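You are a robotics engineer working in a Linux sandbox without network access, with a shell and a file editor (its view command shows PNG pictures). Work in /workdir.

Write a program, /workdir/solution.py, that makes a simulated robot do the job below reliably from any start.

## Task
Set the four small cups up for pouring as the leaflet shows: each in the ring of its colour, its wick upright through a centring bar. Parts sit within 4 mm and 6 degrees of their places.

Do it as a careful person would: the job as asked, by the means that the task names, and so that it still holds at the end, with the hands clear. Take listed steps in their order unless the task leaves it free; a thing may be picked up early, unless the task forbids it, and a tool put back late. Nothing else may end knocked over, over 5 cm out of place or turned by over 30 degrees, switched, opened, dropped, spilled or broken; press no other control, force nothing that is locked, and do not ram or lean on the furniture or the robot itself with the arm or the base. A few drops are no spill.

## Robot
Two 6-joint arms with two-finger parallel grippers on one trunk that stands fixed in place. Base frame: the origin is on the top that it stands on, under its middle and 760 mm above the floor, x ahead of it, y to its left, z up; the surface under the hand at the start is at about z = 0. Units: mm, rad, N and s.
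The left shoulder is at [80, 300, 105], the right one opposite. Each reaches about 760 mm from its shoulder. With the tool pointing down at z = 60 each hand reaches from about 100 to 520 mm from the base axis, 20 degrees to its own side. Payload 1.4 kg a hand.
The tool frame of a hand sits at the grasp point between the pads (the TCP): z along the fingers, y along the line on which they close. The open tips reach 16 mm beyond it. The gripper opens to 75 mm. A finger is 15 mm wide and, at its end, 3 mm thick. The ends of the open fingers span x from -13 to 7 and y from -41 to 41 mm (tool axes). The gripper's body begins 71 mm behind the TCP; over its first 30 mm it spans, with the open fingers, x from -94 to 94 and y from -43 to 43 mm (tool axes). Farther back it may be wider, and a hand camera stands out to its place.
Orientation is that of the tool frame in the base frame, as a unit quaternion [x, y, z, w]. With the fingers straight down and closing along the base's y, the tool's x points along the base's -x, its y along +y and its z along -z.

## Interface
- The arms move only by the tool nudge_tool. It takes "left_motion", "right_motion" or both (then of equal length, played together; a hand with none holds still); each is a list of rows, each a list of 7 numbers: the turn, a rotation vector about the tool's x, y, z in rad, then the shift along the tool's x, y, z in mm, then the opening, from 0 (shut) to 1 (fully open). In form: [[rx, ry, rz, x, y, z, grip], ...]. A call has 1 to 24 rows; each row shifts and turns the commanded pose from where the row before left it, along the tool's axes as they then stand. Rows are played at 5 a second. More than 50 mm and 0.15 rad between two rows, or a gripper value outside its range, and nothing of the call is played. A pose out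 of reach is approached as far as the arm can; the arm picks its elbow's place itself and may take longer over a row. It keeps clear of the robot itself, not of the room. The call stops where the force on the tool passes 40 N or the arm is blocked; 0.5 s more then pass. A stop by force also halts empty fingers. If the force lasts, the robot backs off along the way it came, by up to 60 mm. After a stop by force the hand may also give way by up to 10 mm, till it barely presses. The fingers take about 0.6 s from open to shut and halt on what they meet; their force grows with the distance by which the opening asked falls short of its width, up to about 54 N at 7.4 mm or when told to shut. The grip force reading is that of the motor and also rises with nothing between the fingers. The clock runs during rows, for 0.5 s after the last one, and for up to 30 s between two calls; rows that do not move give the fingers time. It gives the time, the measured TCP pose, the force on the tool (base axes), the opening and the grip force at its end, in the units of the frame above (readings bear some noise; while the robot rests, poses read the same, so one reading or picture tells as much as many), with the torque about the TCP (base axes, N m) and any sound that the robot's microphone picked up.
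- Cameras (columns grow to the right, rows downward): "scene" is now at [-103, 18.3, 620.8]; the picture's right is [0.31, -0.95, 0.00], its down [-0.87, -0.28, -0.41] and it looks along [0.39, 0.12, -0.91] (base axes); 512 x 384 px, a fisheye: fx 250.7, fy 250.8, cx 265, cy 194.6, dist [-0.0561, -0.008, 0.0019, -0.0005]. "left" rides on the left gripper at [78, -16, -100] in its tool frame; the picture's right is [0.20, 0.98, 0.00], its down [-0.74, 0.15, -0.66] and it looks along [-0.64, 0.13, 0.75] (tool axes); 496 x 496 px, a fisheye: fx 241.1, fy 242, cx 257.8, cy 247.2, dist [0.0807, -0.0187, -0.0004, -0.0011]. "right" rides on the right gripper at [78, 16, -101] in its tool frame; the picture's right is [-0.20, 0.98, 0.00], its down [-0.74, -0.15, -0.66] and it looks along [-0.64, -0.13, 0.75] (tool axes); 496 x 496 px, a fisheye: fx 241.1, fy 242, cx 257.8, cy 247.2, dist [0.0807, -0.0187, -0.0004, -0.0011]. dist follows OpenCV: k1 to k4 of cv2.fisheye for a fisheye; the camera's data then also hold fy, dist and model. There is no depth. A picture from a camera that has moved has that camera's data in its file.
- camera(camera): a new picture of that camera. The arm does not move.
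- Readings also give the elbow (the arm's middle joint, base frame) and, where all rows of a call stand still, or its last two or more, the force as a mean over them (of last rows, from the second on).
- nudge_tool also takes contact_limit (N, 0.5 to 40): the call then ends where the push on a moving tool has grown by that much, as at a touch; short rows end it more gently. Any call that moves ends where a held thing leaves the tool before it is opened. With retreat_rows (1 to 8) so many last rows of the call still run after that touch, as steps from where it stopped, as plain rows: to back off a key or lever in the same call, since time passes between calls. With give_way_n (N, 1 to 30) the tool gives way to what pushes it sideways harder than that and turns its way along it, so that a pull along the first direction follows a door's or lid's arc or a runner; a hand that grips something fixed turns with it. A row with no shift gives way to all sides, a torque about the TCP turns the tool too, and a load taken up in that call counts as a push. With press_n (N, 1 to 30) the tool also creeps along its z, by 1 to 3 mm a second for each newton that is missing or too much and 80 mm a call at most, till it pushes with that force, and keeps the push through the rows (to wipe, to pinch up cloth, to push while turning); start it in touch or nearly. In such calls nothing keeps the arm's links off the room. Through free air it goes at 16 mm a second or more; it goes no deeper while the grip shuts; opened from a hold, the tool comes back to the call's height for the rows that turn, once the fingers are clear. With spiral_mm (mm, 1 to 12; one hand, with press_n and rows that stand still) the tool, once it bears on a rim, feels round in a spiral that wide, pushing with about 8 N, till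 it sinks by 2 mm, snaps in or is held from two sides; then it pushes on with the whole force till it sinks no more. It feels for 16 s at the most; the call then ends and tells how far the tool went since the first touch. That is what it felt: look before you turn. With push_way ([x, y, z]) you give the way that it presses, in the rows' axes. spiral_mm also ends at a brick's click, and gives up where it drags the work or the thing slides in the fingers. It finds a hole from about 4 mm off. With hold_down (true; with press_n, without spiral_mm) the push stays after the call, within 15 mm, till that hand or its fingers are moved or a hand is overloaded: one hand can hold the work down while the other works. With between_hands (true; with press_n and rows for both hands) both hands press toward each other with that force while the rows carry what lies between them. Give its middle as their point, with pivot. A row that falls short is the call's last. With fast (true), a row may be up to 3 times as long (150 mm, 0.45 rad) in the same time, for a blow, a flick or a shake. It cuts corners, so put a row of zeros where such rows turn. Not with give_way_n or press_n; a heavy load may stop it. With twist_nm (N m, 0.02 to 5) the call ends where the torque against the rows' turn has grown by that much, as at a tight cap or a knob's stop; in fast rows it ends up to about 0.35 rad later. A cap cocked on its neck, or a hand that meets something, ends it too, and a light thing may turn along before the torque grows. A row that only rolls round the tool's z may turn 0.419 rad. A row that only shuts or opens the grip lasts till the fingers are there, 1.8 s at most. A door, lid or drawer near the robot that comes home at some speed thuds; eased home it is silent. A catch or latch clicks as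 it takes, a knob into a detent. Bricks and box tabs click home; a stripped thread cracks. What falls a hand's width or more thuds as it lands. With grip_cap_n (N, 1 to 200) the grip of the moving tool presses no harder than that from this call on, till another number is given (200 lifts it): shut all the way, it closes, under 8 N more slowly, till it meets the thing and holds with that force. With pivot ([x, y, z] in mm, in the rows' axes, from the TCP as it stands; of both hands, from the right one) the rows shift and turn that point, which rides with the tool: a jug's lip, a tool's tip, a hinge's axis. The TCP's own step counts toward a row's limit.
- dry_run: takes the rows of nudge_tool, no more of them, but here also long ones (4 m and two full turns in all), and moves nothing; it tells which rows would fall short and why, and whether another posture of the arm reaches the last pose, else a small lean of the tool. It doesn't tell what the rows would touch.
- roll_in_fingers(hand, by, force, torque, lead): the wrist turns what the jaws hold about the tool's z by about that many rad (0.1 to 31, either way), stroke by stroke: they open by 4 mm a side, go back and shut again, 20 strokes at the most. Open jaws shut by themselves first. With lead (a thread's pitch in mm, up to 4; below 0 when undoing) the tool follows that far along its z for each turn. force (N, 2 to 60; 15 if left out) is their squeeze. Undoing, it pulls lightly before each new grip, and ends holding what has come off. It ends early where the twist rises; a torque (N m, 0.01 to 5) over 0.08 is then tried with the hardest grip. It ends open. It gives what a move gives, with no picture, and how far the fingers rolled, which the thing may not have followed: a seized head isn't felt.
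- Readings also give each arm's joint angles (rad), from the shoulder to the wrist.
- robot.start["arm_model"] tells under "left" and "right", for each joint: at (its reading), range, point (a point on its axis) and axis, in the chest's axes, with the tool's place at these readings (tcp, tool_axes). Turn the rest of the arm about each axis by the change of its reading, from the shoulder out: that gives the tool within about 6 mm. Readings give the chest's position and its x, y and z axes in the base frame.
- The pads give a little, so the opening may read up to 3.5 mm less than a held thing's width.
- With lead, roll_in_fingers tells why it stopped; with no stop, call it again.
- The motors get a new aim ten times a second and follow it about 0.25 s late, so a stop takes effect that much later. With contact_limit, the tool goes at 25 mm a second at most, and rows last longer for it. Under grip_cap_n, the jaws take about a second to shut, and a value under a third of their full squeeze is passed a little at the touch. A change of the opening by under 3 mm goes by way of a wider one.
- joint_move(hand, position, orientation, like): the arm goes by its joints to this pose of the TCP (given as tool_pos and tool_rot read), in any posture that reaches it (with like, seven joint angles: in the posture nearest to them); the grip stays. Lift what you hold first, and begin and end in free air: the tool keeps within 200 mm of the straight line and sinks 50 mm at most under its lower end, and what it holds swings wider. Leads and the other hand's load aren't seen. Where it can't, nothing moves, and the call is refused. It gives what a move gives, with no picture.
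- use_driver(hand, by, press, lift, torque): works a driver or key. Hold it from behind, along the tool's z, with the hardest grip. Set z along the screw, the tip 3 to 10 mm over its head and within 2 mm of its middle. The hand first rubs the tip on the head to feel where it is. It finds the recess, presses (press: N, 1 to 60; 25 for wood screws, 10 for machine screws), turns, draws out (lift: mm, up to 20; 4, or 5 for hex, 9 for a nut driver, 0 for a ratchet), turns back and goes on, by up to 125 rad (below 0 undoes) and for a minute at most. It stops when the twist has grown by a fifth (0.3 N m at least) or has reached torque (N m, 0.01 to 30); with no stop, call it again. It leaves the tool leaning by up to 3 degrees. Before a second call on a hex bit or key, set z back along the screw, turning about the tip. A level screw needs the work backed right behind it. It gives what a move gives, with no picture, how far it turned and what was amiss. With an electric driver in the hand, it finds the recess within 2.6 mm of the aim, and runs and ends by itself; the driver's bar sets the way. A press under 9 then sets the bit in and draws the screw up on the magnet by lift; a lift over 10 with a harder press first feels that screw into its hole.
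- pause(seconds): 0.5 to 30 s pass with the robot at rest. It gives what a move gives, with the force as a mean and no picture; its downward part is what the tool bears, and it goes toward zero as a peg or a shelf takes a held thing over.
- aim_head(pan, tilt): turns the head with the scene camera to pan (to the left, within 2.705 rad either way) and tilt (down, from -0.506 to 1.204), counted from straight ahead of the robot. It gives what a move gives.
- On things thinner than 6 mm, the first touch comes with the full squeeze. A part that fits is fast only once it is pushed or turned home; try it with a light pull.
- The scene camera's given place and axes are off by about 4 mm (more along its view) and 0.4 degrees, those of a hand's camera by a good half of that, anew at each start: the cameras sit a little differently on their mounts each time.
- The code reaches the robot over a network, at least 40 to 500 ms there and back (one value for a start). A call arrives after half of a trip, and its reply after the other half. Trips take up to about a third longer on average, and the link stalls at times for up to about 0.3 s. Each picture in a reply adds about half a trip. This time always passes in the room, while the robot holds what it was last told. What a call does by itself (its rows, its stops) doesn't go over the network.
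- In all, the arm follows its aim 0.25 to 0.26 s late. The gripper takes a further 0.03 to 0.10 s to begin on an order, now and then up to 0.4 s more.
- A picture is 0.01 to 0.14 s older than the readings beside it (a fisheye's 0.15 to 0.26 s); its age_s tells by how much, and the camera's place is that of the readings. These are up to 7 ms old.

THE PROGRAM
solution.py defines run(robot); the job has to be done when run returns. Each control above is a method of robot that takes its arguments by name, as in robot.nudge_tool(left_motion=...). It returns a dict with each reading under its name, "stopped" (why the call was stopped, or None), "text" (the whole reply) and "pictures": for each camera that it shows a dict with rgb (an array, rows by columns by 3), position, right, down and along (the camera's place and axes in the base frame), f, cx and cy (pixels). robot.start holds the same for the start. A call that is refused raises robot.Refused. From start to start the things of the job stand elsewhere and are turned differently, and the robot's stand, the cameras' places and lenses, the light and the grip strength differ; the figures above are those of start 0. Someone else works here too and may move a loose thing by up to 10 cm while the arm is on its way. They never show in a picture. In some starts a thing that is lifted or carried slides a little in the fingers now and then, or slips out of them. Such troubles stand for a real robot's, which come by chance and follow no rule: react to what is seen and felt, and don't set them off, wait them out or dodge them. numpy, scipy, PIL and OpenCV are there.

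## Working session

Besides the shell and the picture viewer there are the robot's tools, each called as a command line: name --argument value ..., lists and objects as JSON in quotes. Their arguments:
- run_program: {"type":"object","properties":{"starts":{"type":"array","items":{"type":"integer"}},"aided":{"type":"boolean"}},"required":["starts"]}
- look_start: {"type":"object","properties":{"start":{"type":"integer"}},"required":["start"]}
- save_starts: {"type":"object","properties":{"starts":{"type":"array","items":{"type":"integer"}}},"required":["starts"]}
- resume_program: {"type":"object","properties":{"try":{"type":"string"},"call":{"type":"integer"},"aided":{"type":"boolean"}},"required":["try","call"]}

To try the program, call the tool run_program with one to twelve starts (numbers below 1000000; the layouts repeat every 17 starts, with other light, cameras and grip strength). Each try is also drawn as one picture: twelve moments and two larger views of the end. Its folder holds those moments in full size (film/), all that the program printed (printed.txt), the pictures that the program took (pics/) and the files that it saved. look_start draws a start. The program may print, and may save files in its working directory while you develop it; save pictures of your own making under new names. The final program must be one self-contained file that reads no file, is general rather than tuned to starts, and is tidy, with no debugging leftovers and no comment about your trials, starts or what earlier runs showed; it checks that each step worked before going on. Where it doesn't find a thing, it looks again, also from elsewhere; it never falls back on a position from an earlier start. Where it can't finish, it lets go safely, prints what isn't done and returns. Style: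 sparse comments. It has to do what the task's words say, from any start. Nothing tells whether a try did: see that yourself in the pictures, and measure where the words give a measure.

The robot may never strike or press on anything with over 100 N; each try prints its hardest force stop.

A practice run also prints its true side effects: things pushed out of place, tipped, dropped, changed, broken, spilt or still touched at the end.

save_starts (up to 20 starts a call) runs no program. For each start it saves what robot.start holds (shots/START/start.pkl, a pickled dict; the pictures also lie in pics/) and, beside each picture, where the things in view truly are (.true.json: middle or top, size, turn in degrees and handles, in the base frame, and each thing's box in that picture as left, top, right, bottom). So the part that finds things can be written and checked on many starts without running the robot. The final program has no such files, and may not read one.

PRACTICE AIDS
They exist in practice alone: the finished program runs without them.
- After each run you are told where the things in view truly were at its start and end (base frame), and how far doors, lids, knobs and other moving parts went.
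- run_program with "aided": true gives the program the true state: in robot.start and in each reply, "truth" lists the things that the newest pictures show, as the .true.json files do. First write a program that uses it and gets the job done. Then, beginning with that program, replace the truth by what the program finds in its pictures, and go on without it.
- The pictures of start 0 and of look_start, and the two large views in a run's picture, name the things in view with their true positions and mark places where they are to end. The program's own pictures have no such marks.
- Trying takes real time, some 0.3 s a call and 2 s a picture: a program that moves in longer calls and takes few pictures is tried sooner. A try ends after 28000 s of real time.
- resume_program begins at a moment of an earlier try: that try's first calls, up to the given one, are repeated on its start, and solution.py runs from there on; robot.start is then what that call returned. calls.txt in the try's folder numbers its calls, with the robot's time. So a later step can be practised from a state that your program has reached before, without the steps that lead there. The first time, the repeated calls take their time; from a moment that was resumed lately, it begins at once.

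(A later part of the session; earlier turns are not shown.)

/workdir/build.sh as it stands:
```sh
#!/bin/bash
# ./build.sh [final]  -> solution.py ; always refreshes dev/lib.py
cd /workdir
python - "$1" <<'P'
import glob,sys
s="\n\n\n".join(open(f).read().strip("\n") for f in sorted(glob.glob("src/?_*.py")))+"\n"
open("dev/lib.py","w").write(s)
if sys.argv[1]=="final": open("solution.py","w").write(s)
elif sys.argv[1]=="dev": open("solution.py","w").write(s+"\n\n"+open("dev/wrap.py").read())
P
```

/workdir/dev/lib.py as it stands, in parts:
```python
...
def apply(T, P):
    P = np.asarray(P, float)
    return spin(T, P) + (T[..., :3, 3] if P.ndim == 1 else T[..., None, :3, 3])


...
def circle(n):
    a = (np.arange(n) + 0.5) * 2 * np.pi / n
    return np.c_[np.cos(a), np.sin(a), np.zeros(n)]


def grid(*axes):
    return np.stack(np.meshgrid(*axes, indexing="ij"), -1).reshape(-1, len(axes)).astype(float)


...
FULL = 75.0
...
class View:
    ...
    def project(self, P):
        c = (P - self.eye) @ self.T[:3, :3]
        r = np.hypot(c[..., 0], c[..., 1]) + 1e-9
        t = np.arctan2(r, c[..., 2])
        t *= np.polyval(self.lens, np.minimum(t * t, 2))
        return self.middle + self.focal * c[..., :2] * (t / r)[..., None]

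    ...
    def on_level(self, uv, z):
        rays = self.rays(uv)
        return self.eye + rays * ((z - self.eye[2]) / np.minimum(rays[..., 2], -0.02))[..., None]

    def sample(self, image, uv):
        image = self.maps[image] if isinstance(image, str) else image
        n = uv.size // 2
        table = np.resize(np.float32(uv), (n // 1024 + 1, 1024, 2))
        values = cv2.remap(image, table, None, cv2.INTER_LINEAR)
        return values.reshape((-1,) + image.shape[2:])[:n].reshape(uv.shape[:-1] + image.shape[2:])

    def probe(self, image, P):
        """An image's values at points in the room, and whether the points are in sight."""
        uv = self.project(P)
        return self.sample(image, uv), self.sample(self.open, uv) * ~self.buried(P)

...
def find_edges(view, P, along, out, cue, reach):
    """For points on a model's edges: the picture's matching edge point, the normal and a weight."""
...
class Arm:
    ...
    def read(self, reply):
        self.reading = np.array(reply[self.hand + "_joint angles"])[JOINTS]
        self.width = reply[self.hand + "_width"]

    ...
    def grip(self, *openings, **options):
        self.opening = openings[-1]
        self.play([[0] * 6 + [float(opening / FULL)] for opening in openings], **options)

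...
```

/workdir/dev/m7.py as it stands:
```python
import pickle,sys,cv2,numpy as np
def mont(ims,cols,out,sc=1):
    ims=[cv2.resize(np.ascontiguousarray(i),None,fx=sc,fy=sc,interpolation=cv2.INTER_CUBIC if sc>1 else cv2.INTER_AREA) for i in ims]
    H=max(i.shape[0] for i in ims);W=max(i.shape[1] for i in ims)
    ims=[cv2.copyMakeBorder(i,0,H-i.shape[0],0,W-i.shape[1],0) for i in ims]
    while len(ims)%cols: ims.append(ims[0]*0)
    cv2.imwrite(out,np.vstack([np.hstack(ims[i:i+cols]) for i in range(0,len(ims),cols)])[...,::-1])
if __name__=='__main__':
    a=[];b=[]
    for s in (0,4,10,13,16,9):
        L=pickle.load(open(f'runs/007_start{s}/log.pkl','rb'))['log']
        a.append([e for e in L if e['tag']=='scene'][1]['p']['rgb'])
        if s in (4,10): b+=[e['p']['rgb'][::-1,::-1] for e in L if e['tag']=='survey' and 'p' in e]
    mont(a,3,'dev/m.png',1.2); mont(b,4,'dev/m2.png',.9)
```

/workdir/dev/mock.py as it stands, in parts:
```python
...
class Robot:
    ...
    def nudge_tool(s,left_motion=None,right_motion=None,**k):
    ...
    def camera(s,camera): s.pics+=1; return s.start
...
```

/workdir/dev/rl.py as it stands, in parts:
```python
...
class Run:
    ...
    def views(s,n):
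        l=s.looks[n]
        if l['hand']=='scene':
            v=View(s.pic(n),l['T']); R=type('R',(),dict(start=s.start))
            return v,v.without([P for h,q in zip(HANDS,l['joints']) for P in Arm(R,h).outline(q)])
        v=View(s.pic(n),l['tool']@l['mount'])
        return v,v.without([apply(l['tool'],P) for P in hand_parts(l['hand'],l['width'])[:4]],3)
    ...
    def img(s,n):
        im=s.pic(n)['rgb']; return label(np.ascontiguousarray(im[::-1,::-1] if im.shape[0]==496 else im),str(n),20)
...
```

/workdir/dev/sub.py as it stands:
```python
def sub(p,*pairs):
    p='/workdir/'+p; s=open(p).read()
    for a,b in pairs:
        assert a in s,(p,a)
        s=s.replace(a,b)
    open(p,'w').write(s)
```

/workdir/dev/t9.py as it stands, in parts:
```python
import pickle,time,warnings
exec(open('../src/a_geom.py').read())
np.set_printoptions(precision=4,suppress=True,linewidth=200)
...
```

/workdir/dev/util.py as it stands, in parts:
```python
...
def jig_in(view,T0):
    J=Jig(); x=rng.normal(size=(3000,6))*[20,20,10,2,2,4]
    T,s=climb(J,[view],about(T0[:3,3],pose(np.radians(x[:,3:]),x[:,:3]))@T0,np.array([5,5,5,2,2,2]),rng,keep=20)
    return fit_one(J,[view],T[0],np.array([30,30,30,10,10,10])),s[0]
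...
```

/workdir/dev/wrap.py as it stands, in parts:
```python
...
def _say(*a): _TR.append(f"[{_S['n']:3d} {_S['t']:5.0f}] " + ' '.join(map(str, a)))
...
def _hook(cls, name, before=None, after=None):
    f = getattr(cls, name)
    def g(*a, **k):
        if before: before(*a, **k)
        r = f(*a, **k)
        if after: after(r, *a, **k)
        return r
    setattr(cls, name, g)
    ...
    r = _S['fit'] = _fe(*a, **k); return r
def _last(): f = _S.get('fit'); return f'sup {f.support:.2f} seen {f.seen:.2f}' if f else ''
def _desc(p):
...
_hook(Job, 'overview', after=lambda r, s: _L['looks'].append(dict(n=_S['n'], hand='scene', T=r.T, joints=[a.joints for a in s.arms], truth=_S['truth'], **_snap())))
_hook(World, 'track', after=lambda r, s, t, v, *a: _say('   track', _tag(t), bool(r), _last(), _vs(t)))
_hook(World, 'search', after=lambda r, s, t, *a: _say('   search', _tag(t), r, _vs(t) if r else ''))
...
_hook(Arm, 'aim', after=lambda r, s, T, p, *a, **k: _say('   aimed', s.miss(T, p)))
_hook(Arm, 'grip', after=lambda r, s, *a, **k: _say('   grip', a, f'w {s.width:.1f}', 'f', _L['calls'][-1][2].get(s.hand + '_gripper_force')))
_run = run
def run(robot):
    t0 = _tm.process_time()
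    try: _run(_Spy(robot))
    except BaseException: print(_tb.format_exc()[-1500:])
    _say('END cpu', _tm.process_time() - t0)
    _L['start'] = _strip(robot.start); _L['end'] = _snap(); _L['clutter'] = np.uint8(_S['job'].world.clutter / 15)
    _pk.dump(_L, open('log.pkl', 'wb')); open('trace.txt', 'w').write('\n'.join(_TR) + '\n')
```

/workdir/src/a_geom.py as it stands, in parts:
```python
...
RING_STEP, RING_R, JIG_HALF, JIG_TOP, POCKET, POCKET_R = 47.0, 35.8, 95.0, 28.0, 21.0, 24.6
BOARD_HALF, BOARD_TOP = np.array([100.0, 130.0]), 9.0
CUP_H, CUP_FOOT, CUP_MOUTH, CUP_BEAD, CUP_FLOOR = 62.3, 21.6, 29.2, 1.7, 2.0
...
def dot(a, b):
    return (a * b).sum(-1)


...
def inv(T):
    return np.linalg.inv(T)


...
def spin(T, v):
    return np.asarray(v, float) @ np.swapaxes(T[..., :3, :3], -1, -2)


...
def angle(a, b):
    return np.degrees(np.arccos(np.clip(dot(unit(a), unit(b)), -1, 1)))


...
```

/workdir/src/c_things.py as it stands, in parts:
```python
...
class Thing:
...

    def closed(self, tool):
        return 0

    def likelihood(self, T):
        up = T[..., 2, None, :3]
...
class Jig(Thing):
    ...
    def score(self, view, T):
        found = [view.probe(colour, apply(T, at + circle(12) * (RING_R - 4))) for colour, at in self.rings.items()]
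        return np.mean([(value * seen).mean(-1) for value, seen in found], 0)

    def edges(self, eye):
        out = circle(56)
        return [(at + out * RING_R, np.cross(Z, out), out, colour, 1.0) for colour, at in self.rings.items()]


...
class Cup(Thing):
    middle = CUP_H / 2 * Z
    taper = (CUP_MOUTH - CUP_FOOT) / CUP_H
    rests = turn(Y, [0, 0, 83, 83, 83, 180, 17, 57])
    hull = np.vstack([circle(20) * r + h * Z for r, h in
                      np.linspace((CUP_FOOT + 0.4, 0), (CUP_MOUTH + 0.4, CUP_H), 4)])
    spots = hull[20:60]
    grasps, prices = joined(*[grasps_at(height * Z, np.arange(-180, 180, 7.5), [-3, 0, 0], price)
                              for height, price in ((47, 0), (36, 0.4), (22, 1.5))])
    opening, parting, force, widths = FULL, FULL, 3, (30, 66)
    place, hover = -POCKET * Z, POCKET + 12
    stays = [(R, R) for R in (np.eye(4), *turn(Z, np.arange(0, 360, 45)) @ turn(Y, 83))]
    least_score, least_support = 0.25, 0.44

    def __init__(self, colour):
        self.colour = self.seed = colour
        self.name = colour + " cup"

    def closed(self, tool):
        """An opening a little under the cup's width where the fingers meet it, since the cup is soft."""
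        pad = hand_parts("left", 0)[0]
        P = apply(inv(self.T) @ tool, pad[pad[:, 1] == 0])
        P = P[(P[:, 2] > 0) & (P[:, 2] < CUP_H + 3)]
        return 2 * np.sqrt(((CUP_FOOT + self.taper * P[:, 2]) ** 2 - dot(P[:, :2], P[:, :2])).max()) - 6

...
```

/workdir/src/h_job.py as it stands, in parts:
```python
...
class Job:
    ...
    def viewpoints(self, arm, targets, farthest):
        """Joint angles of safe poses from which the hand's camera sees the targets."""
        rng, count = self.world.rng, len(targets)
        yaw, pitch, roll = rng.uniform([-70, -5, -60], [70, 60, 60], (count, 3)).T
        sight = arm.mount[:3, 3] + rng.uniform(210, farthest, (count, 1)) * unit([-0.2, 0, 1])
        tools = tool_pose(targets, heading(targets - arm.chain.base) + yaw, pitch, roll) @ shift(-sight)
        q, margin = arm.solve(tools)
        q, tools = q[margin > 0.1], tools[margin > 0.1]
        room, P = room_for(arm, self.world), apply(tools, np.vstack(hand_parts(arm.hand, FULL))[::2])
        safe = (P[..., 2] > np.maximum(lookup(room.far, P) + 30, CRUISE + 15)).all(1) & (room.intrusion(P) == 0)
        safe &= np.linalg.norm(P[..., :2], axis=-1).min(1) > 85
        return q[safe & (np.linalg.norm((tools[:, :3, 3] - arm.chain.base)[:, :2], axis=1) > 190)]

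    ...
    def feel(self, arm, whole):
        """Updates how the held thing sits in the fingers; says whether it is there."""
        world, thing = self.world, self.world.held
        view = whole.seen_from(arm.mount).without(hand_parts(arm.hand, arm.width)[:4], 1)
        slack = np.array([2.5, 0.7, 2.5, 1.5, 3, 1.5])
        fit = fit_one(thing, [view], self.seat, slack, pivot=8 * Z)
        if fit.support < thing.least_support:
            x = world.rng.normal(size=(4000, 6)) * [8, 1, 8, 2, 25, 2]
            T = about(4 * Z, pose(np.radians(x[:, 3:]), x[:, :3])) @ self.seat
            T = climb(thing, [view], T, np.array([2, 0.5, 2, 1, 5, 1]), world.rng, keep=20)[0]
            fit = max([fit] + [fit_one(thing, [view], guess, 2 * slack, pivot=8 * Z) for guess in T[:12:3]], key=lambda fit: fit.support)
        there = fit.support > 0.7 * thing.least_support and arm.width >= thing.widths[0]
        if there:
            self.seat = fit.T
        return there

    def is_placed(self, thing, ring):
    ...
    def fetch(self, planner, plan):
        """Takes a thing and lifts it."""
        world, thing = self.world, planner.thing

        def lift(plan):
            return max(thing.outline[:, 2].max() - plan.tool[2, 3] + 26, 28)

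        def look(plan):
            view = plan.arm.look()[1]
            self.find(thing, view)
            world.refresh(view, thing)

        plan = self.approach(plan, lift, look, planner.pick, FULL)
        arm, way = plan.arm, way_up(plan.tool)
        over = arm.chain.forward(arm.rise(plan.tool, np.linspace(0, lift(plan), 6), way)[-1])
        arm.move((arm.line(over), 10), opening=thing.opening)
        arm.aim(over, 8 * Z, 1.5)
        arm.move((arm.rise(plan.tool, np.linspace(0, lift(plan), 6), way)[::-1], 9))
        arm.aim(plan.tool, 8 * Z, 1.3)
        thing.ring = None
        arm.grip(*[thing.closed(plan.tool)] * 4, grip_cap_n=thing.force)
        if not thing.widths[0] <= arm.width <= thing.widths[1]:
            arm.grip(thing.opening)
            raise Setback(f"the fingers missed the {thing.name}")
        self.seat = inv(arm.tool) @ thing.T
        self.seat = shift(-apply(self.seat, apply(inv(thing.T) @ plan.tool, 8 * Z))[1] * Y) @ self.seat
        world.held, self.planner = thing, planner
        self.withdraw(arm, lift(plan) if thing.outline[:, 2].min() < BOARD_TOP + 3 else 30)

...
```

```bash
cd /workdir; grep -h "grip\|feel" runs/009_start1/trace.txt | cut -c1-200 | head -24; cd dev; python - <<'E'
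from rl import *
r=Run('009_start1')
k=[i for i,c in enumerate(r.calls) if 'grip_cap_n' in c[1]][0]
for n in range(k,k+5):
    c=r.calls[n]; print(n+1,c[0],[x[6]*75 for x in c[1].get('left_motion',[])][:2],c[2].get('left_width'),c[2].get('left_gripper_force'),c[2].get('left_tool_pos'),c[2]['stopped'])
print(r.calls[k+1][2]['text'][:300])
E
```

```text
[132   278]    grip (np.float64(52.23225782286758), np.float64(52.23225782286758), np.float64(52.23225782286758), np.float64(52.23225782286758)) w 52.5 f 0.9
[134   280]    feel True sup 0.53 seen 0.60 w 52.5 seat [10.7  0.3 46.8] z [-26.3   0.8 -96.5] at [402.  152.6  77.2] tilt 0 yaw 2 | err [-3.   6.6 -3.8] true tilt 0 yaw 22.0
[136   283]    feel True sup 0.55 seen 0.61 w 52.5 seat [10.4  0.5 46.7] z [-25.7   0.6 -96.7] at [217.2  11.6 122.4] tilt 1 yaw -26 | err [ 0.2 -1.4 -0.6] true tilt 1 yaw -6.0
[138   285]    feel True sup 0.52 seen 0.63 w 52.5 seat [13.1  0.4 44.6] z [-27.5   0.8 -96.2] at [213.8  12.4  72. ] tilt 1 yaw -26 | err [-3.2  1.4  0. ] true tilt 1 yaw -7.0
[146   295]    feel True sup 0.50 seen 0.61 w 52.5 seat [10.4  0.2 45.6] z [-26.4   1.1 -96.5] at [217.1   6.   39.9] tilt 1 yaw -25 | err [ 0.1 -2.  -1.1] true tilt 0 yaw -8.0
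[148   297]    feel True sup 0.54 seen 0.59 w 52.5 seat [12.1 -0.4 43.7] z [-26.6   1.8 -96.4] at [215.3   9.   64.4] tilt 1 yaw -26 | err [-0.7  0.   0.4] true tilt 1 yaw -8.0
[150   299]    feel True sup 0.53 seen 0.60 w 52.5 seat [10.3 -0.  44.9] z [-25.1   1.3 -96.8] at [215.9   7.2 119.4] tilt 1 yaw -26 | err [-0.1 -0.8 -1.6] true tilt 1 yaw -8.0
[152   302]    feel True sup 0.55 seen 0.57 w 52.5 seat [12.3 -0.7 43.4] z [-26.6   1.9 -96.4] at [212.   12.4  70.6] tilt 2 yaw -26 | err [-2.   1.4 -0.4] true tilt 1 yaw -8.0
[157   310]    grip (75.0, 75.0) w 75.1 f 0.1
[159   313]    grip (75.0,) w 75.1 f 0.1
59 nudge_tool [51.96147479906465, 51.96147479906465] 52.5 0.0 [424.0, 267.1, 56.3] stopped in row 4 (left hand): the held thing left the tool; the commanded pose is now the measured one
60 nudge_tool [51.96147479906465, 51.96147479906465] 54.6 0.0 [423.3, 267.6, 97.3] None
61 nudge_tool [75.0, 75.0] 74.6 0.0 [421.0, 268.6, 146.5] None
62 camera [] None None None None
63 nudge_tool [75.0, 75.0] 74.6 0.0 [417.6, 269.4, 96.6] None
time_s: 145.2
left_tool_pos: [423.3, 267.6, 97.3]
left_tool_rot: [0.148, 0.985, -0.018, 0.091]
left_ft_force: [0.4, -0.2, -2.8]
left_torque: [0.0, -0.09, 0.03]
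left_width: 54.6
left_gripper_force: 0.0
left_joint angles: [0.093, 0.358, 0.0, 1.496, 1.108, 1.525, -0.202]
left_elbow: [169.4, 288.4, 349.
```

```bash
cd /workdir/dev; python - <<'E'
from rl import *
for s in (1,5,8,12,0):
    r=Run(f'009_start{s}')
    for k,c in enumerate(r.calls):
        if 'grip_cap_n' in c[1]:
            h='left' if 'left_motion' in c[1] else 'right'; d=r.calls[k+1]
            print(s,k+1,round(c[1][h+'_motion'][0][6]*75,1),c[2][h+'_width'],c[2][h+'_gripper_force'],str(c[2]['stopped'])[11:16],'|',d[2].get(h+'_width'),d[2].get(h+'_gripper_force'),str(d[2].get('stopped'))[11:16],end='    ' if k%2 else '\n')
E
sed -n 56,61p ../runs/009_start1/calls.txt; cat > /workdir/solution.py <<'E'
import numpy as np
def run(robot):
    def go(rows, **k):
        r = robot.nudge_tool(left_motion=rows, **k)
        return f"{r['left_width']}/{r['left_gripper_force']}" + ('!' + r['stopped'][11:16] if r['stopped'] else '') + (' HEARD' if 'heard' in r['text'] else '')
    def still(w, n): return [[0] * 6 + [w / 75]] * n
    for cap, w in ((200, 52), (200, 50), (200, 48), (3, 46), (4, 44), (5, 44), (6, 44), (200, 46)):
        out = [go(still(w, 2), grip_cap_n=cap), go(still(w, 5)), go(still(w, 5)), '|', go([[0, 0, 0, 0, 0, -8, w / 75]] * 4 + still(w, 2))]
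        robot.camera(camera='left')
        out += [go([[0, 0, 0, 0, 0, 8, w / 75]] * 4 + still(w, 2)), go(still(75, 3))]
        robot.camera(camera='left')
        print(cap, w, *out)
E
```

```text
1 59 52.0 52.5 0.0 row 4 | 54.6 0.0 
1 69 52.0 52.0 1.0 row 4 | 52.0 1.7 
1 78 52.0 52.8 4.4 row 4 | 52.0 1.6     1 86 52.0 54.6 0.0 row 4 | 52.0 1.9     1 94 52.0 54.1 3.9 row 4 | 52.0 1.0     1 102 52.0 55.4 2.4 row 4 | 52.0 0.1     1 112 52.2 53.4 4.4 row 4 | 52.0 0.1     1 123 52.2 52.6 0.1 row 4 | 52.0 0.0 
1 132 52.2 52.5 0.9  | 52.5 0.8     1 171 51.8 54.4 0.1 row 4 | 51.8 2.0 
1 179 51.8 54.4 4.7 row 4 | 52.0 1.0 
1 188 51.8 51.6 1.6 row 4 | 51.6 1.5     1 196 52.0 52.0 1.5 row 4 | 52.0 1.9     5 59 51.8 54.5 0.0 row 4 | 52.0 1.6 
5 67 51.8 54.5 1.5 row 4 | 51.7 1.0 
5 76 52.1 52.3 0.7 row 4 | 52.2 1.4     5 87 52.1 55.6 0.5 row 4 | 51.9 1.3 
5 95 52.1 52.3 0.1 row 4 | 52.7 0.8 
5 105 52.1 51.9 0.1 row 4 | 52.0 1.0 
5 117 52.1 54.7 0.0 row 4 | 51.7 0.2 
5 128 52.1 52.1 0.0 row 4 | 52.2 0.0     5 139 52.1 51.4 1.1 row 4 | 51.4 1.5 
5 148 52.1 52.1 1.9 row 4 | 52.1 1.1     5 160 52.1 51.6 0.8 row 4 | 51.6 0.3     5 168 52.1 54.8 1.0 row 4 | 52.2 1.0     5 178 52.1 55.1 0.1 row 3 | 51.8 0.1 row 2    8 55 51.8 55.0 0.6 row 4 | 52.1 1.8 
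8 64 51.8 51.9 2.6  | 51.6 1.3 row 1    8 78 51.8 50.4 3.2 row 4 | 52.2 1.6     8 86 51.8 49.6 2.5 row 4 | 52.6 1.7     8 95 51.8 54.5 0.2 row 4 | 51.5 1.5 row 2
12 61 51.8 51.6 1.9  | 51.5 1.3 
12 85 52.2 51.8 1.1 row 4 | 51.8 1.2 
12 96 52.2 52.5 0.0 row 4 | 52.0 1.1 row 2    0 54 52.1 52.1 0.1 row 4 | 52.5 0.7     0 66 52.1 54.6 0.1 row 4 | 52.6 0.0     0 74 52.1 54.6 10.6 row 4 | 55.2 0.0 row 4    56 136.9 s nudge_tool
57 138.1 s nudge_tool
58 139.3 s nudge_tool
59 142.6 s nudge_tool
60 145.2 s nudge_tool
61 147.6 s nudge_tool
```

resume_program --try "runs/009_start1" --call 58

```text
start 1: the program ran to its end; ended at 222 s after 64 calls; force stops 0; side effects: none; picture: runs/010_start1/film.png
truly, at the start (base frame, mm): pouring jig middle [269.0, -35.0, 14.0], turned -86.0 degrees; small casting cup middle [212.0, 140.0, 40.0], turned -133.0 degrees; short waxed wick middle [220.0, -348.0, 52.0], turned -90.0 degrees; wick centring bar middle [126.0, -182.0, 6.0], turned 84.0 degrees; small casting cup middle [270.0, 252.0, 40.0], turned -50.0 degrees; short waxed wick middle [280.0, -348.0, 52.0], turned -90.0 degrees; wick centring bar middle [280.0, -250.0, 15.0], turned -95.0 degrees; small casting cup middle [403.0, 147.0, 40.0], turned 24.0 degrees; short waxed wick middle [340.0, -348.0, 52.0], turned -90.0 degrees; wick centring bar middle [487.0, -350.0, 6.0], turned 40.0 degrees; small casting cup middle [424.0, 269.0, 40.0], turned 34.0 degrees; short waxed wick middle [400.0, -348.0, 52.0], turned -90.0 degrees; wick centring bar middle [387.0, -382.0, 15.0], turned 4.0 degrees; wick bar board middle [310.0, -290.0, 5.0], turned -90.0 degrees; craft stick middle [382.0, 415.0, 1.0], turned -66.0 degrees; casting cup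 board middle [307.0, 186.0, 5.0], turned -91.0 degrees
truly, at the end (base frame, mm): pouring jig middle [269.0, -35.0, 14.0], turned -86.0 degrees; small casting cup middle [212.0, 140.0, 40.0], turned -133.0 degrees; wick centring bar middle [126.0, -182.0, 6.0], turned 84.0 degrees; small casting cup middle [270.0, 252.0, 40.0], turned -50.0 degrees; wick centring bar middle [280.0, -250.0, 15.0], turned -95.0 degrees; small casting cup middle [403.0, 147.0, 40.0], turned 24.0 degrees; wick centring bar middle [487.0, -350.0, 6.0], turned 40.0 degrees; small casting cup middle [422.0, 272.0, 40.0], turned 30.0 degrees; wick centring bar middle [387.0, -382.0, 15.0], turned 4.0 degrees; casting cup board middle [307.0, 186.0, 5.0], turned -91.0 degrees; craft stick middle [382.0, 415.0, 1.0], turned -66.0 degrees; craft stick middle [312.0, 419.0, 1.0], turned -88.0 degrees; craft stick middle [337.0, 447.0, 1.0], turned -81.0 degrees; craft stick middle [297.0, 441.0, 1.0], turned -90.0 degrees; steel wax pitcher middle [527.0, 456.0, 48.0], turned 10.0 degrees; sponge middle [25.0, -680.0, 16.0]
truly, parts that move: kitchen scale tare button slides from 0 (shut) to 2 (open) mm: -0 at the start, -0 to -0 on the way, -0 at the end
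200 52 52.1/1.0 52.1/0.9 52.1/1.1 | 52.6/2.4 52.0/0.9 75.1/0.1
200 50 50.4/1.6 50.4/1.7 50.4/2.1 | 50.4/2.1 50.4/1.4 75.1/0.1
200 48 48.2/2.7 48.2/2.7 48.2/2.2 | 48.2/2.1 48.2/2.3 75.3/0.0
3 46 50.5/2.6 46.3/3.9 46.3/3.7 | 46.3/4.1 46.3/4.2 75.0/0.1
4 44 48.8/4.8 48.0/2.9 48.0/3.2 | 47.7/2.0 47.7/2.5 74.8/0.2
5 44 49.6/2.3 46.1/4.3 46.1/4.2 | 46.1/4.2 46.1/3.8 74.9/0.1
6 44 50.6/9.0 45.2/5.4 45.2/5.1 | 45.2/4.6 45.2/5.4 74.9/0.1
200 46 46.9/3.1 46.9/3.8 46.9/3.5 | 46.9/3.8 46.9/3.5 74.8/0.0
```

```bash
cd /workdir/dev; python - <<'E'
from m7 import *
import glob
f=sorted(glob.glob('../runs/010_start1/pics/*_left.png'))[-16:]
ims=[cv2.imread(x)[::-1,::-1,::-1][170:400,130:340] for x in f]
mont(ims[0::2]+ims[1::2],8,'m.png',1.1)
E
```

```text
(no output)
```

View /workdir/dev/m.png

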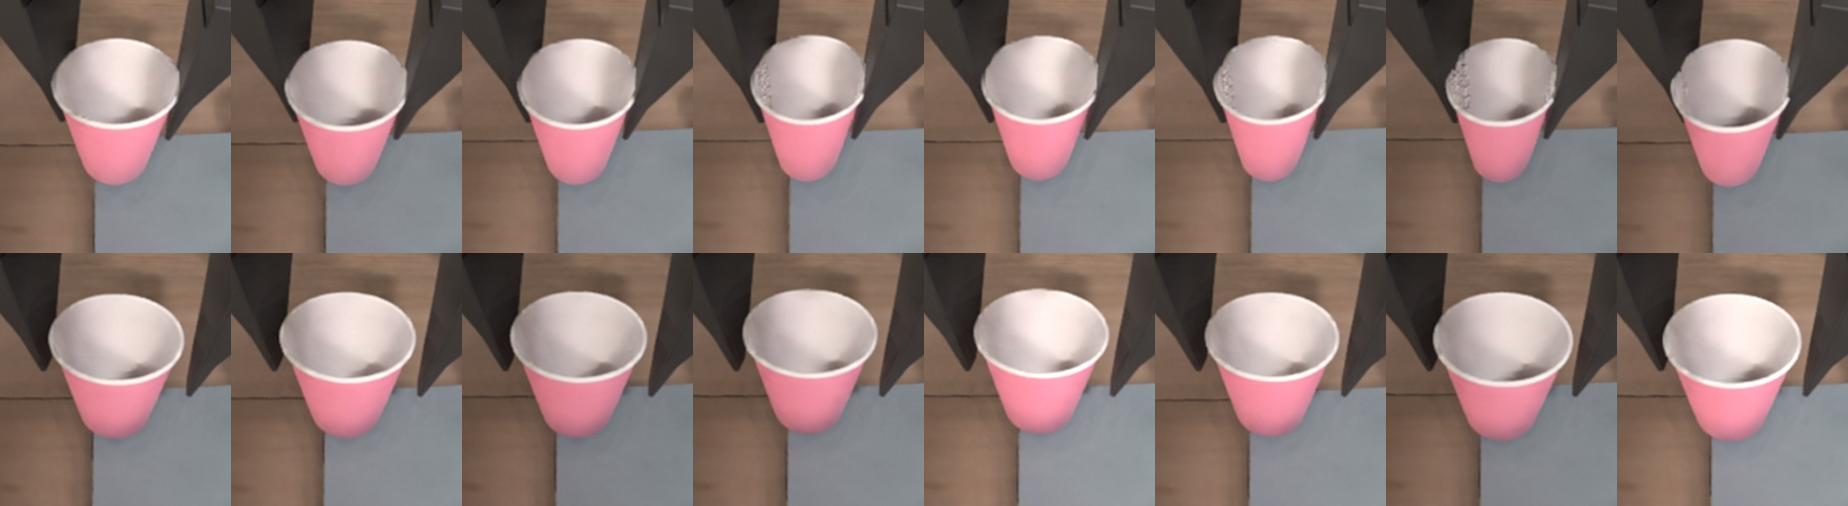

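```bash
cd /workdir; awk -F'[][ ]+' '$2>=128 && $2<=162' runs/009_start1/trace.txt | grep -v "track bar\|track board\|track wick\|feel" | cut -c1-170; head -8 runs/009_start4/trace.txt | cut -c1-150; cd dev; python - <<'E'
from rl import *
r=Run('009_start4'); ns=list(r.looks); print(ns)
mont([r.img(n) for n in ns[:12]],4,'m.png',.7)
E
```

```text
[128   268]    track green cup True sup 0.70 seen 1.00 at [401.8 152.7  36.9] tilt 0 yaw 3 | err [-3.2  7.7 -3.1] true tilt 0 yaw 22.0
[128   268]    track pink cup True sup 0.76 seen 1.00 at [414.5 278.9  38.3] tilt 0 yaw 166 | err [-5.5  8.9 -1.7] true tilt 0 yaw 29.0
[128   268]   approached left c0.4 [399.3 154.   52. ] lean 15 j6 89 j7 -4 m0.70 final=False
[129   271]    aimed [-0.5  0.1  1.2]
[131   274]    aimed [ 0.6 -0.6  0.9]
[132   278]    grip (np.float64(52.23225782286758), np.float64(52.23225782286758), np.float64(52.23225782286758), np.float64(52.23225782286758)) w 52.5 f 0.9
[133   280] DELIVER
[136   283]    jig True sup 0.75 seen 0.51 at [266.2 -33.8  29. ] tilt 0 yaw -86 | err [-2.8  1.2  1. ] true tilt 0 yaw -86.0
[136   283]    track orange cup True sup 0.08 seen 0.87 at [208.7 141.6  38.6] tilt 0 yaw -148 | err [-3.3  1.6 -1.4] true tilt 0 yaw -133.0
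[138   285]    jig True sup 0.75 seen 0.40 at [265.4 -34.9  28.9] tilt 0 yaw -86 | err [-3.6  0.1  0.9] true tilt 0 yaw -86.0
[138   285]    track orange cup False sup 0.04 seen 0.58 at [208.7 141.6  38.6] tilt 0 yaw -148 | err [-3.3  1.6 -1.4] true tilt 0 yaw -133.0
[138   285]   approached left c0.3 [214.6   7.9  54.3] lean 16 j6 92 j7 6 m0.76 final=True
[141   290]    aimed [-0.7 -0.9  0.4]
[145   295] !! STOPPED stopped in row 1 (left hand): the held thing left the tool; the commanded pose is now the measured one
[145   295] RECOVER <run_path>.Setback: the left arm stopped: stopped in row 1 (left hand): the held thing left the tool; the commanded pose is now the measured one
[147   297] DELIVER
[150   299]    jig True sup 0.74 seen 0.53 at [265.4 -32.5  27.5] tilt 0 yaw -86 | err [-3.6  2.5 -0.5] true tilt 0 yaw -86.0
[150   299]    track orange cup True sup 0.08 seen 0.87 at [207.6 142.8  37.9] tilt 0 yaw -148 | err [-4.4  2.8 -2.1] true tilt 0 yaw -133.0
[152   302]    jig True sup 0.76 seen 0.38 at [266.9 -33.2  28.2] tilt 0 yaw -85 | err [-2.1  1.8  0.2] true tilt 0 yaw -86.0
[152   302]    track orange cup False sup 0.05 seen 0.58 at [207.6 142.8  37.9] tilt 0 yaw -148 | err [-4.4  2.8 -2.1] true tilt 0 yaw -133.0
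[152   302]   approached left c0.4 [216.5   9.7  52.4] lean 15 j6 92 j7 6 m0.75 final=True
[154   305]    aimed [ 0.3 -0.7  0.1]
[156   308]    aimed [-0.2  0.  -0. ]
[157   310]    grip (75.0, 75.0) w 75.1 f 0.1
[159   313]    grip (75.0,) w 75.1 f 0.1
[160   313]    jig True sup 0.75 seen 0.82 at [266.1 -34.3  29.9] tilt 0 yaw -86 | err [-2.9  0.7  1.9] true tilt 0 yaw -86.0
[160   313]    track green cup True sup 0.38 seen 1.00 at [216.1   7.5  40.2] tilt 0 yaw -86 | err [-1.9 -0.5 -0.8] true tilt 0 yaw -9.0
[160   313]   => ring green in jig [-45.3 -46.7 -20.7]
[160   313] FETCH orange cup -> orange left c0.2 [205.4 144.8  53.8] lean 0 j6 90 j7 3 m0.50 final=False at [207.6 142.8  37.9] tilt 0 yaw -148 | err [-4.4  2.8 -2.1] tru
[162   316]    track orange cup True sup 0.18 seen 1.00 at [204.9 141.9  39. ] tilt 0 yaw -148 | err [-7.1  1.9 -1. ] true tilt 0 yaw -133.0
[162   316]    track blue cup True sup 0.73 seen 1.00 at [259.  256.6  38.6] tilt 0 yaw 133 | err [-9.   3.6 -1.4] true tilt 0 yaw -52.0
[  5    13]    search orange cup True at [219.2  12.2  44.2] tilt 5 yaw -169 | err [7.2 0.2 4.2] true tilt 0 yaw 38.0
[  5    13]    search blue cup True at [251.5 146.3  40.1] tilt 0 yaw 150 | err [7.5 0.3 0.1] true tilt 0 yaw 76.0
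[  5    13]    search green cup True at [469.2  79.6  35.1] tilt 15 yaw 8 | err [10.2  1.6 -0.9] true tilt 17 yaw 29.0
[  5    13]    search pink cup True at [413.6 237.5  26.9] tilt 87 yaw 84 | err [6.6 3.5 0.9] true tilt 85 yaw -4.0
[ 32    88] END cpu 11.525943689
[5, 8, 10, 13, 16, 18, 20, 22, 24, 26, 28, 30, 32]
```

View /workdir/dev/m.png

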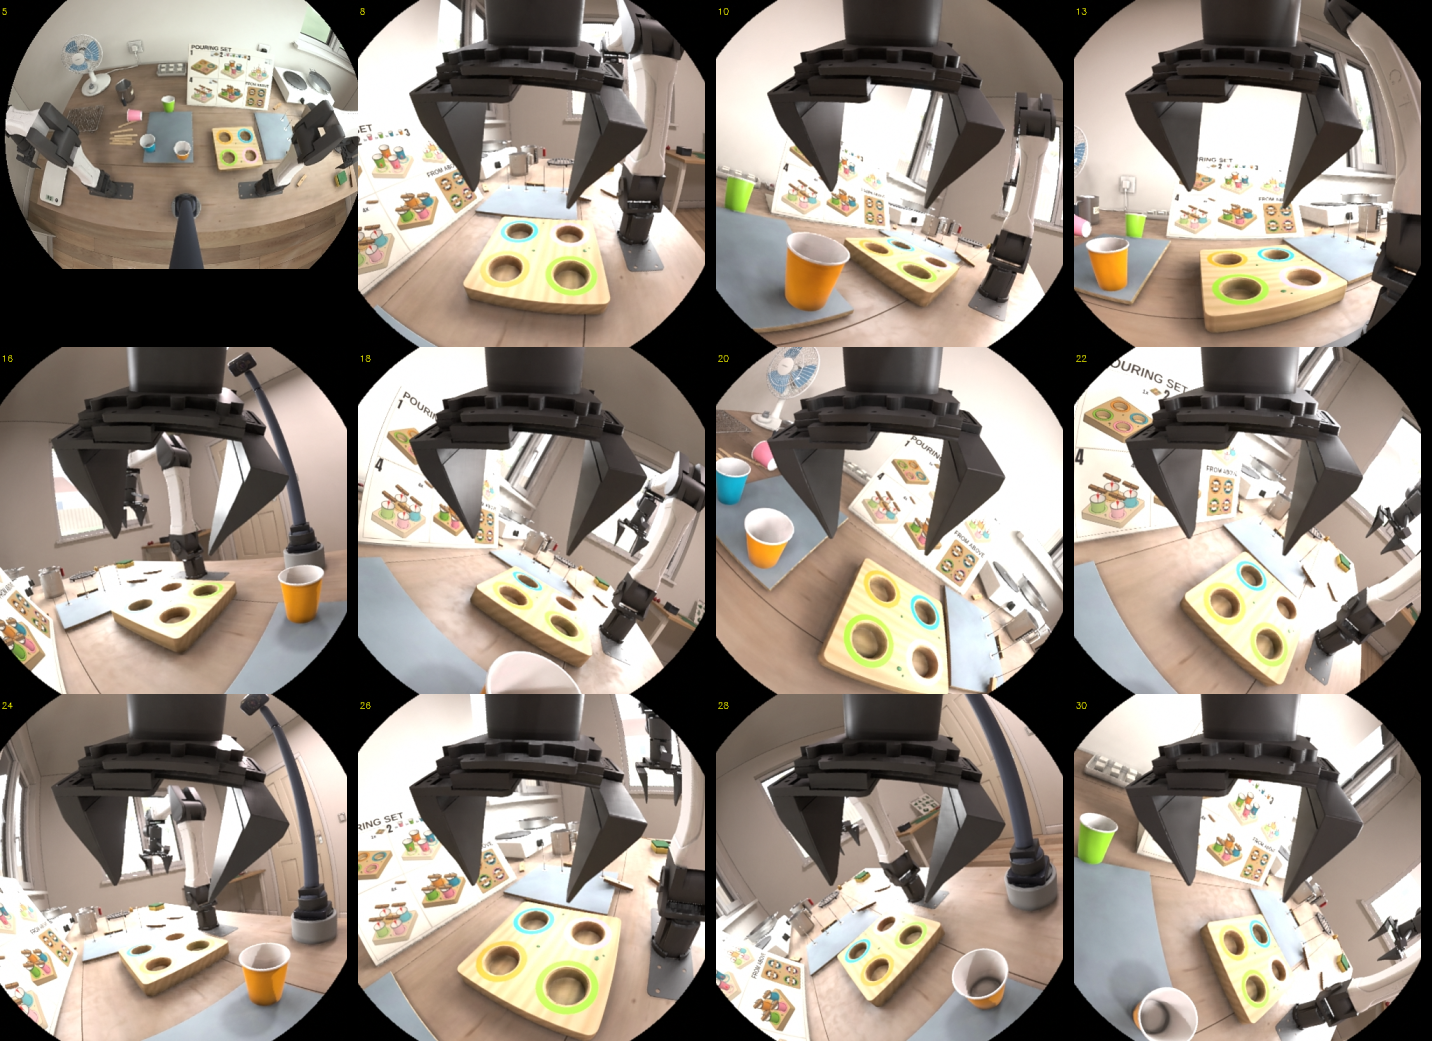

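```bash
cd /workdir/dev; cat > w4.py <<'E'
from rl import *
ims=[]
for name,n in (('008_start1',18),('009_start4',26),('009_start8',10),('009_start4',16)):
    r=Run(name); w,v=r.views(n); f,s=jig_in(v,r.looks[n]['jig']); print(name,n,f.support,s,f.T[:3,3])
    g=grid(np.arange(110,-110,-.5),np.arange(-110,110,.5))[:,::-1]; P=apply(f.T,np.c_[g,0*g[:,0]])
    im=np.uint8(w.sample(w.rgb,w.project(P)).reshape(440,440,3)).copy()
    for k in (-95,95): im[::4,int((k+110)*2)]=(255,0,0); im[int((k+110)*2),::4]=(255,0,0)
    ims.append(im)
    if len(ims)==1:
        for c,at in Jig.rings.items():
            rr=np.arange(22,40,1.); pr=np.array([w.sample(w.rgb,w.project(apply(f.T,at+circle(60)*x))).mean(0) for x in rr]); print(c,np.linalg.norm(np.diff(pr,axis=0),axis=1).round())
mont(ims,4,'m.png',1)
E
python w4.py
```

```text
008_start1 18 0.7424527967237039 0.9954482767428272 [258.77 -50.83  30.18]
orange [ 8. 14. 24. 32. 26. 20. 19. 12.  5.  1.  3.  8. 16. 21. 20. 13.  6.]
blue [ 8. 14. 24. 33. 32. 35. 37. 25. 12.  1.  8. 20. 35. 42. 36. 23. 12.]
green [15. 32. 40. 34. 24. 34. 26.  8.  1.  0.  1.  5. 18. 35. 25. 13.  8.]
pink [15. 25. 34. 46. 44. 22. 11.  4.  1.  0.  1.  3.  9. 16. 18. 10.  3.]
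009_start4 26 0.39046924700727287 0.4864746528660808 [ 231.48 -227.75   41.33]Traceback (most recent call last):
  File "/workdir/dev/w4.py", line 4, in <module>
    r=Run(name); w,v=r.views(n); f,s=jig_in(v,r.looks[n]['jig']); print(name,n,f.support,s,f.T[:3,3])
                     ~~~~~~~^^^
  File "/workdir/dev/rl.py", line 12, in views
    l=s.looks[n]
      ~~~~~~~^^^
KeyError: 10
```

View /workdir/dev/m.png

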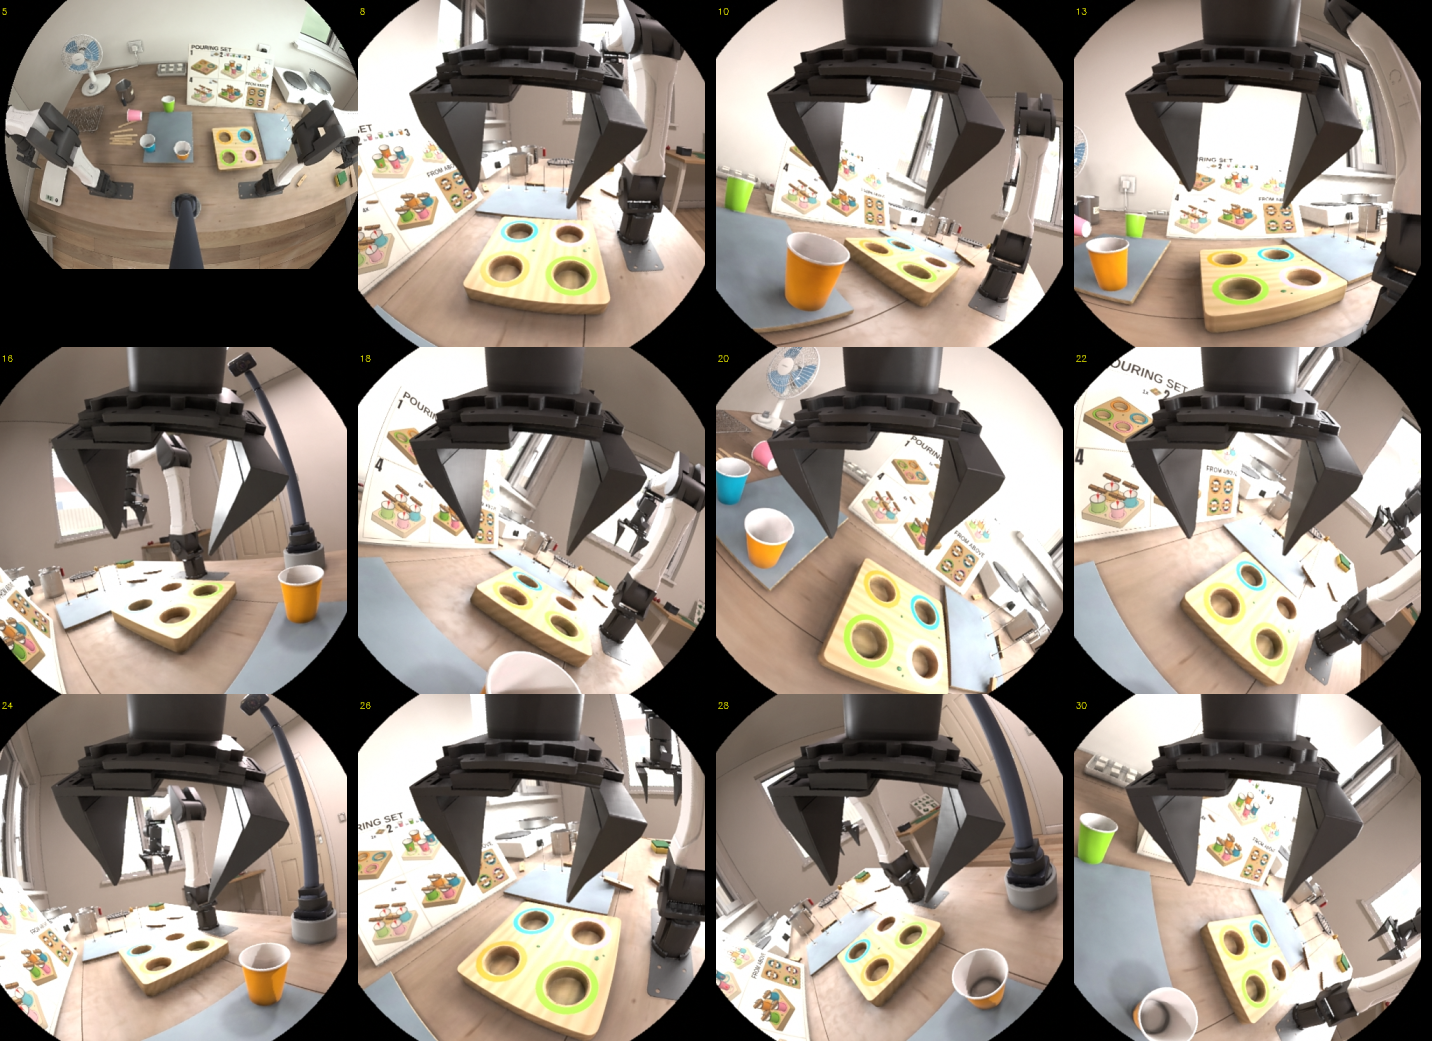

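```bash
cd /workdir/dev; rm -f m.png; sed -i "s/('009_start8',10)/('009_start8',-1)/; s/r=Run(name); w/r=Run(name); n=n if n>0 else list(r.looks)[1]; w/" w4.py; python w4.py | tail -3
```

```text
009_start4 26 0.39046924700727287 0.4864746528660808 [ 231.48 -227.75   41.33]
009_start8 9 0.8035496919045801 0.9999117282158466 [252.45  92.37  28.92]
009_start4 16 0.08997764297650046 0.10142217242668002 [ 233.82 -239.13   38.05]
```

View /workdir/dev/m.png

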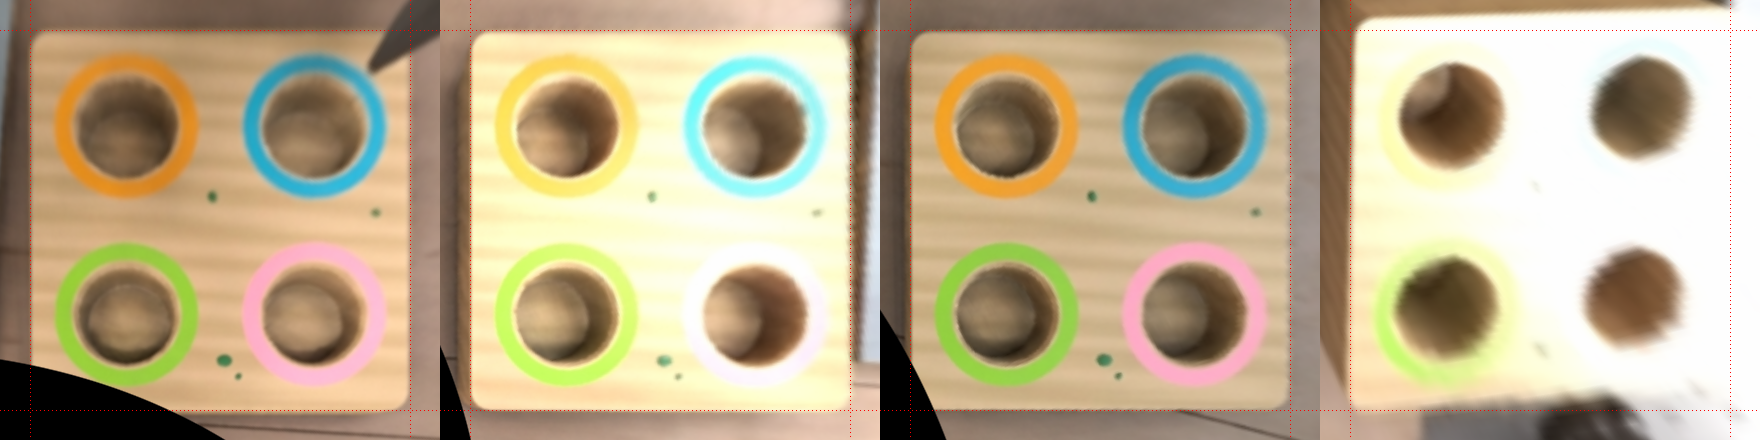

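```bash
cd /workdir/dev; python - <<'E'
from sub import sub
import re
s=open('/workdir/src/c_things.py').read()
s=s.replace('''    def closed(self, tool):
        return 0

''','')
s=re.sub(r'    def closed\(self, tool\):.*?- 6\n\n','',s,flags=re.S)
open('/workdir/src/c_things.py','w').write(s)
sub('src/c_things.py',
("FULL, FULL, 3, (30, 66)","FULL, FULL, 4, (30, 66)"),
("""        return np.mean([(value * seen).mean(-1) for value, seen in found], 0)

    def edges(self, eye):
        out = circle(56)
        return [(at + out * RING_R, np.cross(Z, out), out, colour, 1.0) for colour, at in self.rings.items()]
""","""        (inner, seen), (outer, also) = (view.probe("shade", apply(T, np.vstack([at + circle(10) * r for at in self.rings.values()])))
                                        for r in (POCKET_R - 3, POCKET_R + 5))
        pockets = (np.tanh(inner - outer) * seen * also).mean(-1)
        return 0.6 * np.mean([(value * seen).mean(-1) for value, seen in found], 0) + 0.5 * pockets

    def edges(self, eye):
        out, sides = circle(40), np.repeat([X, -X, Y, -Y], 12, 0)
        border = (JIG_HALF - 0.4) * (sides + np.cross(Z, sides) * np.tile(np.linspace(-0.85, 0.85, 12), 4)[:, None])
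        groups = [(border - 0.4 * Z, np.cross(Z, sides), sides, None, 0.4)]
        for colour, at in self.rings.items():
            groups += [(at + out * RING_R, np.cross(Z, out), out if colour in ("orange", "green") else -out, "wood", 1.0),
                       (at + out * RIM_R - RIM_Z * Z, np.cross(Z, out), out, "shade", 0.5)]
        return groups
"""))
sub('src/a_geom.py',("BOARD_HALF, BOARD_TOP =","RIM_R, RIM_Z = 25.7, 0.8\nBOARD_HALF, BOARD_TOP ="))
sub('src/h_job.py',("arm.grip(*[thing.closed(plan.tool)] * 4, grip_cap_n=thing.force)","arm.grip(*[0] * 7, grip_cap_n=thing.force)"),
("""        safe &= np.linalg.norm(P[..., :2], axis=-1).min(1) > 85
""","""        safe &= (np.linalg.norm(P[..., :2], axis=-1).min(1) > 85) & (angle(spin(tools, sight[0] - arm.mount[:3, 3]), -Z) < 50)
"""))
s=open('wrap.py').read()
s=s.replace("_run = run\n","_run = run; _print = print\ndef print(*a): _say('PRINT', *a); _S['last'] = a\n").replace("except BaseException: print(","except BaseException: _print(").replace("    _say('END cpu'","    _print(*_S.get('last', ''))\n    _say('END cpu'")
s=s.replace("""_hook(World, 'track', after=""","""_hook(World, 'refine', after=lambda r, *a: _S.update(fit=max(r, _S.get('best') or r, key=lambda f: f.support), best=max(r, _S.get('best') or r, key=lambda f: f.support)))
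_hook(World, 'track', before=lambda *a: _S.update(best=None), after=""").replace("'   grip', a,","'   grip', round(a[0]),")
open('wrap.py','w').write(s)
E
cd ..; ./build.sh dev; cd dev; cat > w5.py <<'E'
from rl import *
res=[]
for name in ('008_start1','009_start4','009_start8','009_start5','009_start12','009_start0'):
    r=Run(name); o=[]
    for n,l in r.looks.items():
        if l['hand']=='scene' or np.abs(l['errors'][0]).max()>0: continue
        w,v=r.views(n); f,s=jig_in(v,l['jig']); o.append(f'{f.support:.2f}')
        if f.support>.5:
            eye=apply(inv(f.T),v.eye)
            for gi,(P,al,out,cue,wt) in enumerate(Jig().edges(eye)):
                uv,nm,st,seen=find_edges(v,apply(f.T,P),spin(f.T,al),spin(f.T,out),cue,3)
                Q=apply(inv(f.T),v.on_level(uv,0)) if 0 else None
                e=dot(uv-v.project(apply(f.T,P)),nm); k=dot(v.project(apply(f.T,P+out))-v.project(apply(f.T,P)),nm); kz=dot(v.project(apply(f.T,P+Z))-v.project(apply(f.T,P)),nm)
                res+=[(gi,a,b,c,d) for a,b,c,d in zip(e,k,kz,st) if d>.3]
    print(name,*o)
res=np.array(res)
for g in range(9):
    R=res[res[:,0]==g]; print(g,len(R),np.linalg.lstsq(R[:,2:4],R[:,1],rcond=None)[0],R[:,1].std().round(2))
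E
python w5.py
```

```text
008_start1 0.72 0.68 0.55 0.62 0.65 0.70 0.67 0.69 0.70 0.70 0.63 0.66 0.68 0.65 0.69
009_start4 0.65 0.54 0.66 0.41 0.54 0.65 0.55 0.32 0.64 0.65 0.62 0.64
009_start8 0.75 0.74 0.75 0.78 0.75 0.70 0.75 0.73 0.72 0.69 0.73 0.72 0.73 0.69
009_start5 0.71 0.68 0.68 0.65 0.71 0.68 0.70 0.69 0.59 0.63 0.68 0.70 0.62 0.66
009_start12 0.69 0.70 0.72 0.71 0.70 0.69 0.67 0.68 0.66 0.58 0.59 0.67 0.66 0.66 0.60
009_start0 0.74 0.74 0.75 0.74 0.77 0.69 0.74 0.73 0.69 0.71 0.74 0.72 0.73 0.67
0 3774 [ 0.19 -0.32] 0.43
1 3247 [0.06 0.08] 0.4
2 3218 [-0.79 -0.23] 0.73
3 3198 [ 0.19 -0.11] 0.2
4 2987 [-0.83 -0.31] 0.75
5 3266 [-0.04 -0.1 ] 0.33
6 3227 [-0.89 -0.37] 0.93
7 3122 [-0.31 -0.15] 0.28
8 3269 [-0.14  0.25] 0.73
```

```bash
cd /workdir/dev; python - <<'E'
from sub import sub
sub('src/a_geom.py',("25.7, 0.8","25.0, 1.1"))
sub('src/c_things.py',('out, "shade", 0.5)]\n        return groups','out, "shade", 0.3)]\n        return groups'))
sub('src/h_job.py',("""        there = fit.support > 0.7 * thing.least_support and arm.width >= thing.widths[0]
        if there:
            self.seat = fit.T
        return there
""","""        if fit.support > 0.7 * thing.least_support:
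            self.seat = fit.T
        return arm.width >= thing.widths[0] > 0 or fit.support > 0.7 * thing.least_support and not thing.widths[0]
"""),
("angle(spin(tools, sight[0] - arm.mount[:3, 3]), -Z) < 50","angle(spin(tools, sight[0] - arm.mount[:3, 3]), -Z) < 55"))
E
cd ..; ./build.sh dev; cd dev; python mock.py 4 2>&1 | head -4
```

```text
== 4
 viewpoints left 181 [0.69 1.03 1.33 0.81 1.26 3.52]
 viewpoints right 82 [0.91 0.48 0.36 0.24 0.72 2.19]
 pink c->pi tilt 87 c 6.1 l [408. 253.  26.] r351 lean5 j6 85 j7 -79 m0.51 => stay tilt83 c5.5 l [349.  30.  36.] r396 lean1 j6 90 j7 82 m0.39
```

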